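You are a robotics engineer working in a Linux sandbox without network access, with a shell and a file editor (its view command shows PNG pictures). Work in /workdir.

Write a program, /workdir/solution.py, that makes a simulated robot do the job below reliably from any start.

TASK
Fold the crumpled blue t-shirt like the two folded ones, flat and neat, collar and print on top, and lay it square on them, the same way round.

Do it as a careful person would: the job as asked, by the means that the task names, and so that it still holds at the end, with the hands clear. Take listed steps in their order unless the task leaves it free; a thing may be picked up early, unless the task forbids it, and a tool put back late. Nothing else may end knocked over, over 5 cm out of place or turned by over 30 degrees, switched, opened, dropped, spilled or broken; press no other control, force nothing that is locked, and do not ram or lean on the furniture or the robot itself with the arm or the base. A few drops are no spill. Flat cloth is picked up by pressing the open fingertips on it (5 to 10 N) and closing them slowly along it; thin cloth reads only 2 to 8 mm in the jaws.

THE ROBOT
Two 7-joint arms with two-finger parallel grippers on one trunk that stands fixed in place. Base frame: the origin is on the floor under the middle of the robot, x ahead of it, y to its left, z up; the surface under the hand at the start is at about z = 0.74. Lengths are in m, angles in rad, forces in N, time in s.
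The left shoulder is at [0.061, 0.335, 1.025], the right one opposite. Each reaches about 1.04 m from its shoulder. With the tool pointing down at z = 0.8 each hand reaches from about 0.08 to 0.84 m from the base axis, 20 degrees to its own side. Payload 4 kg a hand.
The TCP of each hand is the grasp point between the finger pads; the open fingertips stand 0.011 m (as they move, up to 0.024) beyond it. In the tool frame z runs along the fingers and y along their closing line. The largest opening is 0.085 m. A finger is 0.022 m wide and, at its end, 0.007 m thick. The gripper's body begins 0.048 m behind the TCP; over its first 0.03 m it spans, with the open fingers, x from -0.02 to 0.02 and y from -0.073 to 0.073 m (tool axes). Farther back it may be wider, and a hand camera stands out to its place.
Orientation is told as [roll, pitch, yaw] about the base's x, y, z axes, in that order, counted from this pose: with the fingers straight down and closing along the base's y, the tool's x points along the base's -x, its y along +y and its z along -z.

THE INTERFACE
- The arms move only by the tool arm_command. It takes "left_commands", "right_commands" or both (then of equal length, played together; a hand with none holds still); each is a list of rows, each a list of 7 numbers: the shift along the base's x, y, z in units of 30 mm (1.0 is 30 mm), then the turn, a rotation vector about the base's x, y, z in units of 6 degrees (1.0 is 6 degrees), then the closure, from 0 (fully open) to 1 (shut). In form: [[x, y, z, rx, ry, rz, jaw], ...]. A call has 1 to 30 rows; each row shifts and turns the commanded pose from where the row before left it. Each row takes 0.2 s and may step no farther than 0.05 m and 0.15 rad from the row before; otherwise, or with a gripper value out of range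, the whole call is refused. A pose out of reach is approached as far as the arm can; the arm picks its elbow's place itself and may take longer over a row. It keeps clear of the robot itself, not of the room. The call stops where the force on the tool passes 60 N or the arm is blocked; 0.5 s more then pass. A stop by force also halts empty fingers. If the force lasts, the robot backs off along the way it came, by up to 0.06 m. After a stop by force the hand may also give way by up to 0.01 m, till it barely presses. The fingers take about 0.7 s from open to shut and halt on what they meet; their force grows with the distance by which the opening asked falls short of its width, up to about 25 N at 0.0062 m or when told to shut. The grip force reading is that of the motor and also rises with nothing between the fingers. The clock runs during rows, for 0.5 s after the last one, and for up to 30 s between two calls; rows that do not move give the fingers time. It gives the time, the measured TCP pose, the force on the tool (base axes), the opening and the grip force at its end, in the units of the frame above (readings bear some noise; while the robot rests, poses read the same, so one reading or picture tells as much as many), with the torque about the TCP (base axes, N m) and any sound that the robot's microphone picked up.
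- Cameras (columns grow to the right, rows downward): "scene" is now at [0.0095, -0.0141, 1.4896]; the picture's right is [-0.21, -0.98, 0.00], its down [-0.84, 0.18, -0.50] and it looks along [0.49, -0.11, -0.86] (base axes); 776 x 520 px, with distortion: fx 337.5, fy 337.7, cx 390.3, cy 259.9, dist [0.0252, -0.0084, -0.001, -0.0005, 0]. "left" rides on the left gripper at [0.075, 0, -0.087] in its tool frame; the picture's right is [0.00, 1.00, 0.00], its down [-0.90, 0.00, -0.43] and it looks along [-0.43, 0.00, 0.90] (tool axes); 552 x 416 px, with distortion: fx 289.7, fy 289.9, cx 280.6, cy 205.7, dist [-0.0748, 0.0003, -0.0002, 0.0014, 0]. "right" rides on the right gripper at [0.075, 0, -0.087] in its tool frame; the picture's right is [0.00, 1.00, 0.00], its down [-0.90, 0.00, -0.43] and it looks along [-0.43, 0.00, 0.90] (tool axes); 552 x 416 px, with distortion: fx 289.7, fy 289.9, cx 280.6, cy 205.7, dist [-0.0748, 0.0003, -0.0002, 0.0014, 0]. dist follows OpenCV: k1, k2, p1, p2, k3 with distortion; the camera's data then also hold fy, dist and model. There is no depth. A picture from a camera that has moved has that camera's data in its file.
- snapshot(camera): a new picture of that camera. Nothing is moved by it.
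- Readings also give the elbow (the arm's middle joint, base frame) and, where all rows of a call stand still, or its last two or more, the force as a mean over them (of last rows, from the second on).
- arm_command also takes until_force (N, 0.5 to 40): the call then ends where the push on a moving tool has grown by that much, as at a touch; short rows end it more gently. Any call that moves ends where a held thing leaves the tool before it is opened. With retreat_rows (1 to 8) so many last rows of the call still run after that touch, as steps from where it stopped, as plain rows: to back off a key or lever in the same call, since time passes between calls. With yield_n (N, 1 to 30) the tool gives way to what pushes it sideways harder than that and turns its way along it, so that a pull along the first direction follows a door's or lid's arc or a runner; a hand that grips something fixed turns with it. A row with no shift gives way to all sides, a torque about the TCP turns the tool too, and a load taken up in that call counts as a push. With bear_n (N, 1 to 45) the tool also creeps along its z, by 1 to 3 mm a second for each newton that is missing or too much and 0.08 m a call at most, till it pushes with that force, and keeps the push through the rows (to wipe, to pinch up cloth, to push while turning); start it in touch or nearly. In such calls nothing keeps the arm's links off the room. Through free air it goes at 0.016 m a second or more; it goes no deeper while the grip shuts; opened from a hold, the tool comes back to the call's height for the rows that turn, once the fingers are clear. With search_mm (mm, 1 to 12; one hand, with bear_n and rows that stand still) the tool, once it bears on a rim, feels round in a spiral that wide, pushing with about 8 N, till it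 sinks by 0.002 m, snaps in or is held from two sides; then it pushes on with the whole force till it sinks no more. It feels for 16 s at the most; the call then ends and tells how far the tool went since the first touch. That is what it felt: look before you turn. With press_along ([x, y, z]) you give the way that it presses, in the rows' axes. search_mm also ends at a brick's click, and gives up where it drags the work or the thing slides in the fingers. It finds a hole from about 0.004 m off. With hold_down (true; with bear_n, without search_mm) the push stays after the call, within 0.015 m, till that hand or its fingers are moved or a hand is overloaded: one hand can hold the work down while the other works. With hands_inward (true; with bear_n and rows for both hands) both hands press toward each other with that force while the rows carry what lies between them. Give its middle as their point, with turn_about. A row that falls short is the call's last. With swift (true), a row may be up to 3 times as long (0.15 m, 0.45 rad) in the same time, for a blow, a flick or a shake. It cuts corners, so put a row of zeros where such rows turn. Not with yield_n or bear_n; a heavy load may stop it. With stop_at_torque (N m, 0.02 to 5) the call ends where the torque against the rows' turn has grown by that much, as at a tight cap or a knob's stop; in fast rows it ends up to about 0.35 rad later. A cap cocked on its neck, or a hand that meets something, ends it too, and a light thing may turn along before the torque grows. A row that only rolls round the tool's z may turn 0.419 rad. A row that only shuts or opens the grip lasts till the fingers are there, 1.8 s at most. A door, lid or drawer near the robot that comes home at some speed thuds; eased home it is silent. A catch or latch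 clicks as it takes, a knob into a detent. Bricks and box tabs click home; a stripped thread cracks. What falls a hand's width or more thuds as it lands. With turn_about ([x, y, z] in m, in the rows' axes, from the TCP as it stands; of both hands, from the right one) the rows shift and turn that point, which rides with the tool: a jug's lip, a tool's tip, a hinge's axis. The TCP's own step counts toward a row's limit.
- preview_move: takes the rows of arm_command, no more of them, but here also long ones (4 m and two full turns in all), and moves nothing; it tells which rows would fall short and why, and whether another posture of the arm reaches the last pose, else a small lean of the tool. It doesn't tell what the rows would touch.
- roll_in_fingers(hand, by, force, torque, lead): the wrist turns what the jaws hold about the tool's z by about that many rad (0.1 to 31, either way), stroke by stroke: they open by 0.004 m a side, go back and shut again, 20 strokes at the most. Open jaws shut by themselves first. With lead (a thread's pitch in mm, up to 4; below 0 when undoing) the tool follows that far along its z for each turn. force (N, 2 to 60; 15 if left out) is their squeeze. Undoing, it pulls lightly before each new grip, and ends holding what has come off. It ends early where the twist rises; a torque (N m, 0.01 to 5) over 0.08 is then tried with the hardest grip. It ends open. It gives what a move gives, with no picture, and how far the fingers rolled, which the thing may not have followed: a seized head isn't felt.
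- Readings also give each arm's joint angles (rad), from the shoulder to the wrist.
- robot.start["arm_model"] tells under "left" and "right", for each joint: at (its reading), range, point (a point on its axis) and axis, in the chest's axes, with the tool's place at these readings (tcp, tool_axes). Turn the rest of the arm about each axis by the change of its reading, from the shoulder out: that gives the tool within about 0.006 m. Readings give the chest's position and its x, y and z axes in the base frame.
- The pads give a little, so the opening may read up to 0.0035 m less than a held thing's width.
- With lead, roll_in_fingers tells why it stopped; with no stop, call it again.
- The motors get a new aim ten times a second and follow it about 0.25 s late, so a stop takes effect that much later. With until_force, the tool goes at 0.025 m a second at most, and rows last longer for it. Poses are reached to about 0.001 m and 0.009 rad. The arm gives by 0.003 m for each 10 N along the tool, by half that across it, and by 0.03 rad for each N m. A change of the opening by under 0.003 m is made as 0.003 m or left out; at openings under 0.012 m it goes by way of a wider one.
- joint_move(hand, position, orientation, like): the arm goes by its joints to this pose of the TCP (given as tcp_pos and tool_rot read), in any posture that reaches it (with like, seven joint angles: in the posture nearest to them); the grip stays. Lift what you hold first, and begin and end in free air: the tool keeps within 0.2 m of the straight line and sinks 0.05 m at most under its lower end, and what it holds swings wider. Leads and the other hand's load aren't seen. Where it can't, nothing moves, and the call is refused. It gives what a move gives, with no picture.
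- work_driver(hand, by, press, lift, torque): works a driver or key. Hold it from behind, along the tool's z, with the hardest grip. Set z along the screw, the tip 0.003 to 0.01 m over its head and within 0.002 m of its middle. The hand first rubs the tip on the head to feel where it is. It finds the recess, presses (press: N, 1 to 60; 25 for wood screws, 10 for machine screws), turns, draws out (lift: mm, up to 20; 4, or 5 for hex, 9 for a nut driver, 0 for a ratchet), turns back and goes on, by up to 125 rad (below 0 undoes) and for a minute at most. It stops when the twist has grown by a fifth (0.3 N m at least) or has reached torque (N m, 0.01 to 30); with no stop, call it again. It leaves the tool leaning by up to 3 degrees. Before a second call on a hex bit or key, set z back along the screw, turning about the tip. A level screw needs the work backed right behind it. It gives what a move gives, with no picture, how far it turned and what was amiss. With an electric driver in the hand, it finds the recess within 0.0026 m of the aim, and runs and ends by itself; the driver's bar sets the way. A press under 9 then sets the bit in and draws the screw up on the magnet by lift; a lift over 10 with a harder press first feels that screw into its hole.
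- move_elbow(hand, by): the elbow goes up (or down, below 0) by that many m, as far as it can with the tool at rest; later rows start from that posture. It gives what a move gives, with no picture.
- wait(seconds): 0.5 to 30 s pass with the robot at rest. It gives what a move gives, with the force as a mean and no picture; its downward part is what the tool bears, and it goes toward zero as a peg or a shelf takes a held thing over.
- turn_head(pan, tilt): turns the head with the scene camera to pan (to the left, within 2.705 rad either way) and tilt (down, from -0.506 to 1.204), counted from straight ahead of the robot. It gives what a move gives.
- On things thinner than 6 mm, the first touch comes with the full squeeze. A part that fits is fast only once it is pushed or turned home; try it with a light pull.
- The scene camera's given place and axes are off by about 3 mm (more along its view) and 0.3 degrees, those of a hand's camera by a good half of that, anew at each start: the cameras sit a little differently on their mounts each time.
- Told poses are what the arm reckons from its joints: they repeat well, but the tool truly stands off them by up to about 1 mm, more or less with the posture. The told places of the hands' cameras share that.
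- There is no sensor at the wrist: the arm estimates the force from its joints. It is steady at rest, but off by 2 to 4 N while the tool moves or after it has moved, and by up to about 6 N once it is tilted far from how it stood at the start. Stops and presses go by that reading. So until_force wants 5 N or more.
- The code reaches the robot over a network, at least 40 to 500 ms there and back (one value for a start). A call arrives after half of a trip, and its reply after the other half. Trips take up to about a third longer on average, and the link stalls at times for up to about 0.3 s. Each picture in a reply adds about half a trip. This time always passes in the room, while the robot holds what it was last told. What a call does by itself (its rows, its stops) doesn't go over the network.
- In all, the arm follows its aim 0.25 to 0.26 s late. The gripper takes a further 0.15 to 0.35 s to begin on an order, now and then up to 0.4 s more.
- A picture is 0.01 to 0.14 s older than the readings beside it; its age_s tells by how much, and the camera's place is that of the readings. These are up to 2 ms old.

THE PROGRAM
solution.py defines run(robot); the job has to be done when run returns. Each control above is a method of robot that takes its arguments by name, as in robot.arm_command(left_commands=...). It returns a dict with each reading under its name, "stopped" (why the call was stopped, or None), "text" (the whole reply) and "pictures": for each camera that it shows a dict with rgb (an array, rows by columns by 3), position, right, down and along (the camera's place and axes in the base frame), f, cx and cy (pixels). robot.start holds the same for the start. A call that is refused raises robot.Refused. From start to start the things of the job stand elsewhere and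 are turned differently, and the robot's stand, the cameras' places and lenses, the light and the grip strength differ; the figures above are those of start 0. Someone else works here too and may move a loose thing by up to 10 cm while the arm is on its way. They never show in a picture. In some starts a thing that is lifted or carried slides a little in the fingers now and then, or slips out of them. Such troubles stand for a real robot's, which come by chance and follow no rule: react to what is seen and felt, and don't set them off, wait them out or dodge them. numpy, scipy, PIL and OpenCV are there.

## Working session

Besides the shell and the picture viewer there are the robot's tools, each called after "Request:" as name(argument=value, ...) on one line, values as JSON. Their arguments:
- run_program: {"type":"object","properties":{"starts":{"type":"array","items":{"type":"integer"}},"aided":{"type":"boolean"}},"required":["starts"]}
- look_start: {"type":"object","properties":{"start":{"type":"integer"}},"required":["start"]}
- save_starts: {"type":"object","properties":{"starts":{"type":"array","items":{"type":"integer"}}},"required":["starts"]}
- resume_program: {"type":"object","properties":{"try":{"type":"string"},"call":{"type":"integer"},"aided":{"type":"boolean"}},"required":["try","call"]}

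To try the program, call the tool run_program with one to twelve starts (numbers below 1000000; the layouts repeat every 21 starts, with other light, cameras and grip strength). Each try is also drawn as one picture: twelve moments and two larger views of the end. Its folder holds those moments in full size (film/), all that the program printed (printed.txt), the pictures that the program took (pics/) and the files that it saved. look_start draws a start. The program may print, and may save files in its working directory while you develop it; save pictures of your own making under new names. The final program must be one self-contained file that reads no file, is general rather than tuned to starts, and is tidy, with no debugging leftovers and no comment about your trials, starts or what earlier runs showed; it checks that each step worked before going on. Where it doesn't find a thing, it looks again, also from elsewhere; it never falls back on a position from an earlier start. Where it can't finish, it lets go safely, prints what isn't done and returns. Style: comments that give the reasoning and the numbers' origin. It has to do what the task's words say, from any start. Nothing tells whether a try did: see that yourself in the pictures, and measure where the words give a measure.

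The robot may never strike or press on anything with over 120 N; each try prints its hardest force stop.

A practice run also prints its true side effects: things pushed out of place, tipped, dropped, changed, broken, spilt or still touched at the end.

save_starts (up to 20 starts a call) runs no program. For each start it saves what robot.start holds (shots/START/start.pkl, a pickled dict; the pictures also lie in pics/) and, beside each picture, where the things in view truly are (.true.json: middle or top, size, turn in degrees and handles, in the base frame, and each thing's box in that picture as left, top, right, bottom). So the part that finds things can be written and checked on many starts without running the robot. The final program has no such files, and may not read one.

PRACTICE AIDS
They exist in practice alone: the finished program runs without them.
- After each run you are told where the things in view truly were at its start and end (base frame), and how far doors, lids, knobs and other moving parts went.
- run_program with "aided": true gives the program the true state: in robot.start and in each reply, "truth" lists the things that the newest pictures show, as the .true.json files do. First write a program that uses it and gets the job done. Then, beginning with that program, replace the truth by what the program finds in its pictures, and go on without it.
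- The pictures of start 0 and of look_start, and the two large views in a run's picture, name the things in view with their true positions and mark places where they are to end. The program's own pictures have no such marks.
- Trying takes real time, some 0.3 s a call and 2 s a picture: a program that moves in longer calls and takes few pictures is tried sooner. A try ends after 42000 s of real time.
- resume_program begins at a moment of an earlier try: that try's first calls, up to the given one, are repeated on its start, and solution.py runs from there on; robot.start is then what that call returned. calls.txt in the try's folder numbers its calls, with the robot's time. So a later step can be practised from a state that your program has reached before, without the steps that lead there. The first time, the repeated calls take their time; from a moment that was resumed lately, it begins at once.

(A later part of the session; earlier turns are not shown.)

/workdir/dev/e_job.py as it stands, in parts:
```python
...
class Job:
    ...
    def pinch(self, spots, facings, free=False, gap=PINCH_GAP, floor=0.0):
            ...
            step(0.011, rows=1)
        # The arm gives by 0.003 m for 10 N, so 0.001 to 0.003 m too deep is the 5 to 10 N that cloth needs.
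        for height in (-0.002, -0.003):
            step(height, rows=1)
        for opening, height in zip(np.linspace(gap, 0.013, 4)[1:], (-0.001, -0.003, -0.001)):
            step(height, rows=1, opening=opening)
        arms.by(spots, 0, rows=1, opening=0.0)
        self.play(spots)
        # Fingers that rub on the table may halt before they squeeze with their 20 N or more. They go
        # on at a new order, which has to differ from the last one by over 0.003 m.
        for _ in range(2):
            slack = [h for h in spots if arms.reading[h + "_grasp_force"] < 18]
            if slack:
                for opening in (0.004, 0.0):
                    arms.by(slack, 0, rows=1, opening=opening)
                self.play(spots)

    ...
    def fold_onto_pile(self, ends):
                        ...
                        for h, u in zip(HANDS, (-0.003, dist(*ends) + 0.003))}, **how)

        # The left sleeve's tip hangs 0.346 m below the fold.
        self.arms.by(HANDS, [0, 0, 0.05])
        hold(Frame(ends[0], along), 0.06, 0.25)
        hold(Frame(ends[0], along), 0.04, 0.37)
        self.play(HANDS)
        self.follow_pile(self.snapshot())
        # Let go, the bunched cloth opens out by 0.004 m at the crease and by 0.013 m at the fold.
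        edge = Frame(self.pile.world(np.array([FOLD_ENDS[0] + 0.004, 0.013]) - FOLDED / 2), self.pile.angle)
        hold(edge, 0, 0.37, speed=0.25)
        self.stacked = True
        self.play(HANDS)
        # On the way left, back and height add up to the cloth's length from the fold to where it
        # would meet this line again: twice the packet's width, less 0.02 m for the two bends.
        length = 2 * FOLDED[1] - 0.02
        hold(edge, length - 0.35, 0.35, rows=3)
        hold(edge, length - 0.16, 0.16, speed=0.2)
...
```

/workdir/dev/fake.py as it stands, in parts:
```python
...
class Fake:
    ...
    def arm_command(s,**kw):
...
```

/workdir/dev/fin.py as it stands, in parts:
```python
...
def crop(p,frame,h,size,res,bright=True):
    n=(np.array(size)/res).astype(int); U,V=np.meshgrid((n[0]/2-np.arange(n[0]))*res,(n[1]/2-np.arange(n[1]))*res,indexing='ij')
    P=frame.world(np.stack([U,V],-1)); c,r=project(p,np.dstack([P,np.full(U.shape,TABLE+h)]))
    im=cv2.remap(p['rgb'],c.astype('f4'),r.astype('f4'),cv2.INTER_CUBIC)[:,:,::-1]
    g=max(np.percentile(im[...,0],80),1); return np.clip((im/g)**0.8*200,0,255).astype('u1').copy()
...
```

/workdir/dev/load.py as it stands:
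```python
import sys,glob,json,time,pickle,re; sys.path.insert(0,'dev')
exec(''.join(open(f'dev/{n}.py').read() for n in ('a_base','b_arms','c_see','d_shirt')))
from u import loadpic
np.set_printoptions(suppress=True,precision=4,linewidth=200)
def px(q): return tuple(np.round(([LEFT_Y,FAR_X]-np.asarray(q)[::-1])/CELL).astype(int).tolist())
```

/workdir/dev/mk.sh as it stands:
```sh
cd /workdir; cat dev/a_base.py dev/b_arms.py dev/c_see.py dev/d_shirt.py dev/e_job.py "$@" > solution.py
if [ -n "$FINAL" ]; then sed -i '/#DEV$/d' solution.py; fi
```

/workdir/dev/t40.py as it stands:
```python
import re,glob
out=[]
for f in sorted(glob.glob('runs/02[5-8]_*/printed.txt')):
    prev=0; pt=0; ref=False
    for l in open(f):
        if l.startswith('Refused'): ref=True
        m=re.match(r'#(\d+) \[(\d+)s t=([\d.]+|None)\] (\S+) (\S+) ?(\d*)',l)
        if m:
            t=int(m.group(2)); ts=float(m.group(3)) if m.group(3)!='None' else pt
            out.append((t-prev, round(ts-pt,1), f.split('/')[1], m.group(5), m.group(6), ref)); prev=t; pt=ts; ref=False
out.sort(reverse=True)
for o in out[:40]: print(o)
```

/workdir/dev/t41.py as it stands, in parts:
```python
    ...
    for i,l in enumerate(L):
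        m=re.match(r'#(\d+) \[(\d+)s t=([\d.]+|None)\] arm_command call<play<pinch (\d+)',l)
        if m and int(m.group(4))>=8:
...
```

Request:
run_program(starts=[42,47,46,61])

```text
start 42: the program ran to its end; ended at 193 s after 63 calls; force stops 0; side effects: none; picture: runs/031_start42/film.png
truly, at the start (base frame, m): blue t-shirt middle [0.405, -0.12, 0.765], its own corners (two of the hem, then the upper outer ends) [[0.338, -0.109, 0.742], [0.399, -0.144, 0.767], [0.397, -0.037, 0.741], [0.37, -0.192, 0.741]], the middle of its top edge [0.487, -0.061, 0.741], 21% lying open; folded blue t-shirt middle [0.44, 0.208, 0.771], turned -90.0 degrees; folded blue t-shirt middle [0.439, 0.199, 0.75], turned -92.0 degrees
truly, at the end (base frame, m): blue t-shirt middle [0.43, 0.211, 0.792], its own corners (two of the hem, then the upper outer ends) [[0.504, 0.223, 0.783], [0.515, 0.171, 0.792], [0.462, 0.227, 0.791], [0.437, 0.187, 0.783]], the middle of its top edge [0.556, 0.208, 0.783], 31% lying open; folded blue t-shirt middle [0.44, 0.208, 0.771], turned -90.0 degrees; folded blue t-shirt middle [0.439, 0.199, 0.75], turned -92.0 degrees

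start 47: the program ran to its end; ended at 163 s after 62 calls; force stops 0; side effects: none; picture: runs/031_start47/film.png
truly, at the start (base frame, m): blue t-shirt middle [0.681, -0.101, 0.765], its own corners (two of the hem, then the upper outer ends) [[0.62, -0.13, 0.742], [0.69, -0.124, 0.767], [0.628, -0.037, 0.741], [0.693, -0.18, 0.741]], the middle of its top edge [0.716, -0.006, 0.741], 20% lying open; folded blue t-shirt middle [0.685, 0.242, 0.771], turned -82.0 degrees; folded blue t-shirt middle [0.687, 0.239, 0.75], turned -84.0 degrees; hub axle middle [0.225, -0.58, 0.833], turned 180.0 degrees
truly, at the end (base frame, m): blue t-shirt middle [0.672, 0.24, 0.792], its own corners (two of the hem, then the upper outer ends) [[0.764, 0.251, 0.783], [0.753, 0.192, 0.792], [0.682, 0.261, 0.791], [0.701, 0.218, 0.783]], the middle of its top edge [0.787, 0.248, 0.786], 29% lying open; folded blue t-shirt middle [0.685, 0.242, 0.771], turned -82.0 degrees; folded blue t-shirt middle [0.687, 0.239, 0.75], turned -84.0 degrees

start 46: the program ran to its end; ended at 171 s after 62 calls; force stops 0; side effects: none; picture: runs/031_start46/film.png
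truly, at the start (base frame, m): blue t-shirt middle [0.563, -0.118, 0.765], its own corners (two of the hem, then the upper outer ends) [[0.497, -0.128, 0.742], [0.565, -0.143, 0.767], [0.53, -0.041, 0.741], [0.552, -0.197, 0.741]], the middle of its top edge [0.624, -0.037, 0.741], 21% lying open; folded blue t-shirt middle [0.715, 0.195, 0.771], turned -109.0 degrees; folded blue t-shirt middle [0.71, 0.19, 0.75], turned -112.0 degrees
truly, at the end (base frame, m): blue t-shirt middle [0.699, 0.203, 0.792], its own corners (two of the hem, then the upper outer ends) [[0.773, 0.176, 0.786], [0.757, 0.119, 0.786], [0.722, 0.189, 0.793], [0.704, 0.176, 0.783]], the middle of its top edge [0.818, 0.158, 0.786], 31% lying open; folded blue t-shirt middle [0.715, 0.195, 0.771], turned -109.0 degrees; folded blue t-shirt middle [0.71, 0.19, 0.75], turned -112.0 degrees

start 61: the program ran to its end; ended at 179 s after 67 calls; force stops 0; side effects: none; picture: runs/031_start61/film.png
truly, at the start (base frame, m): blue t-shirt middle [0.585, -0.103, 0.765], its own corners (two of the hem, then the upper outer ends) [[0.52, -0.123, 0.742], [0.59, -0.127, 0.767], [0.54, -0.032, 0.741], [0.586, -0.183, 0.741]], the middle of its top edge [0.632, -0.014, 0.741], 21% lying open; folded blue t-shirt middle [0.626, 0.205, 0.771], turned -118.0 degrees; folded blue t-shirt middle [0.619, 0.203, 0.75], turned -121.0 degrees
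truly, at the end (base frame, m): blue t-shirt middle [0.611, 0.216, 0.793], its own corners (two of the hem, then the upper outer ends) [[0.653, 0.177, 0.785], [0.643, 0.099, 0.792], [0.648, 0.222, 0.795], [0.619, 0.172, 0.783]], the middle of its top edge [0.724, 0.151, 0.785], 31% lying open; folded blue t-shirt middle [0.626, 0.205, 0.771], turned -118.0 degrees; folded blue t-shirt middle [0.619, 0.203, 0.75], turned -121.0 degrees
```

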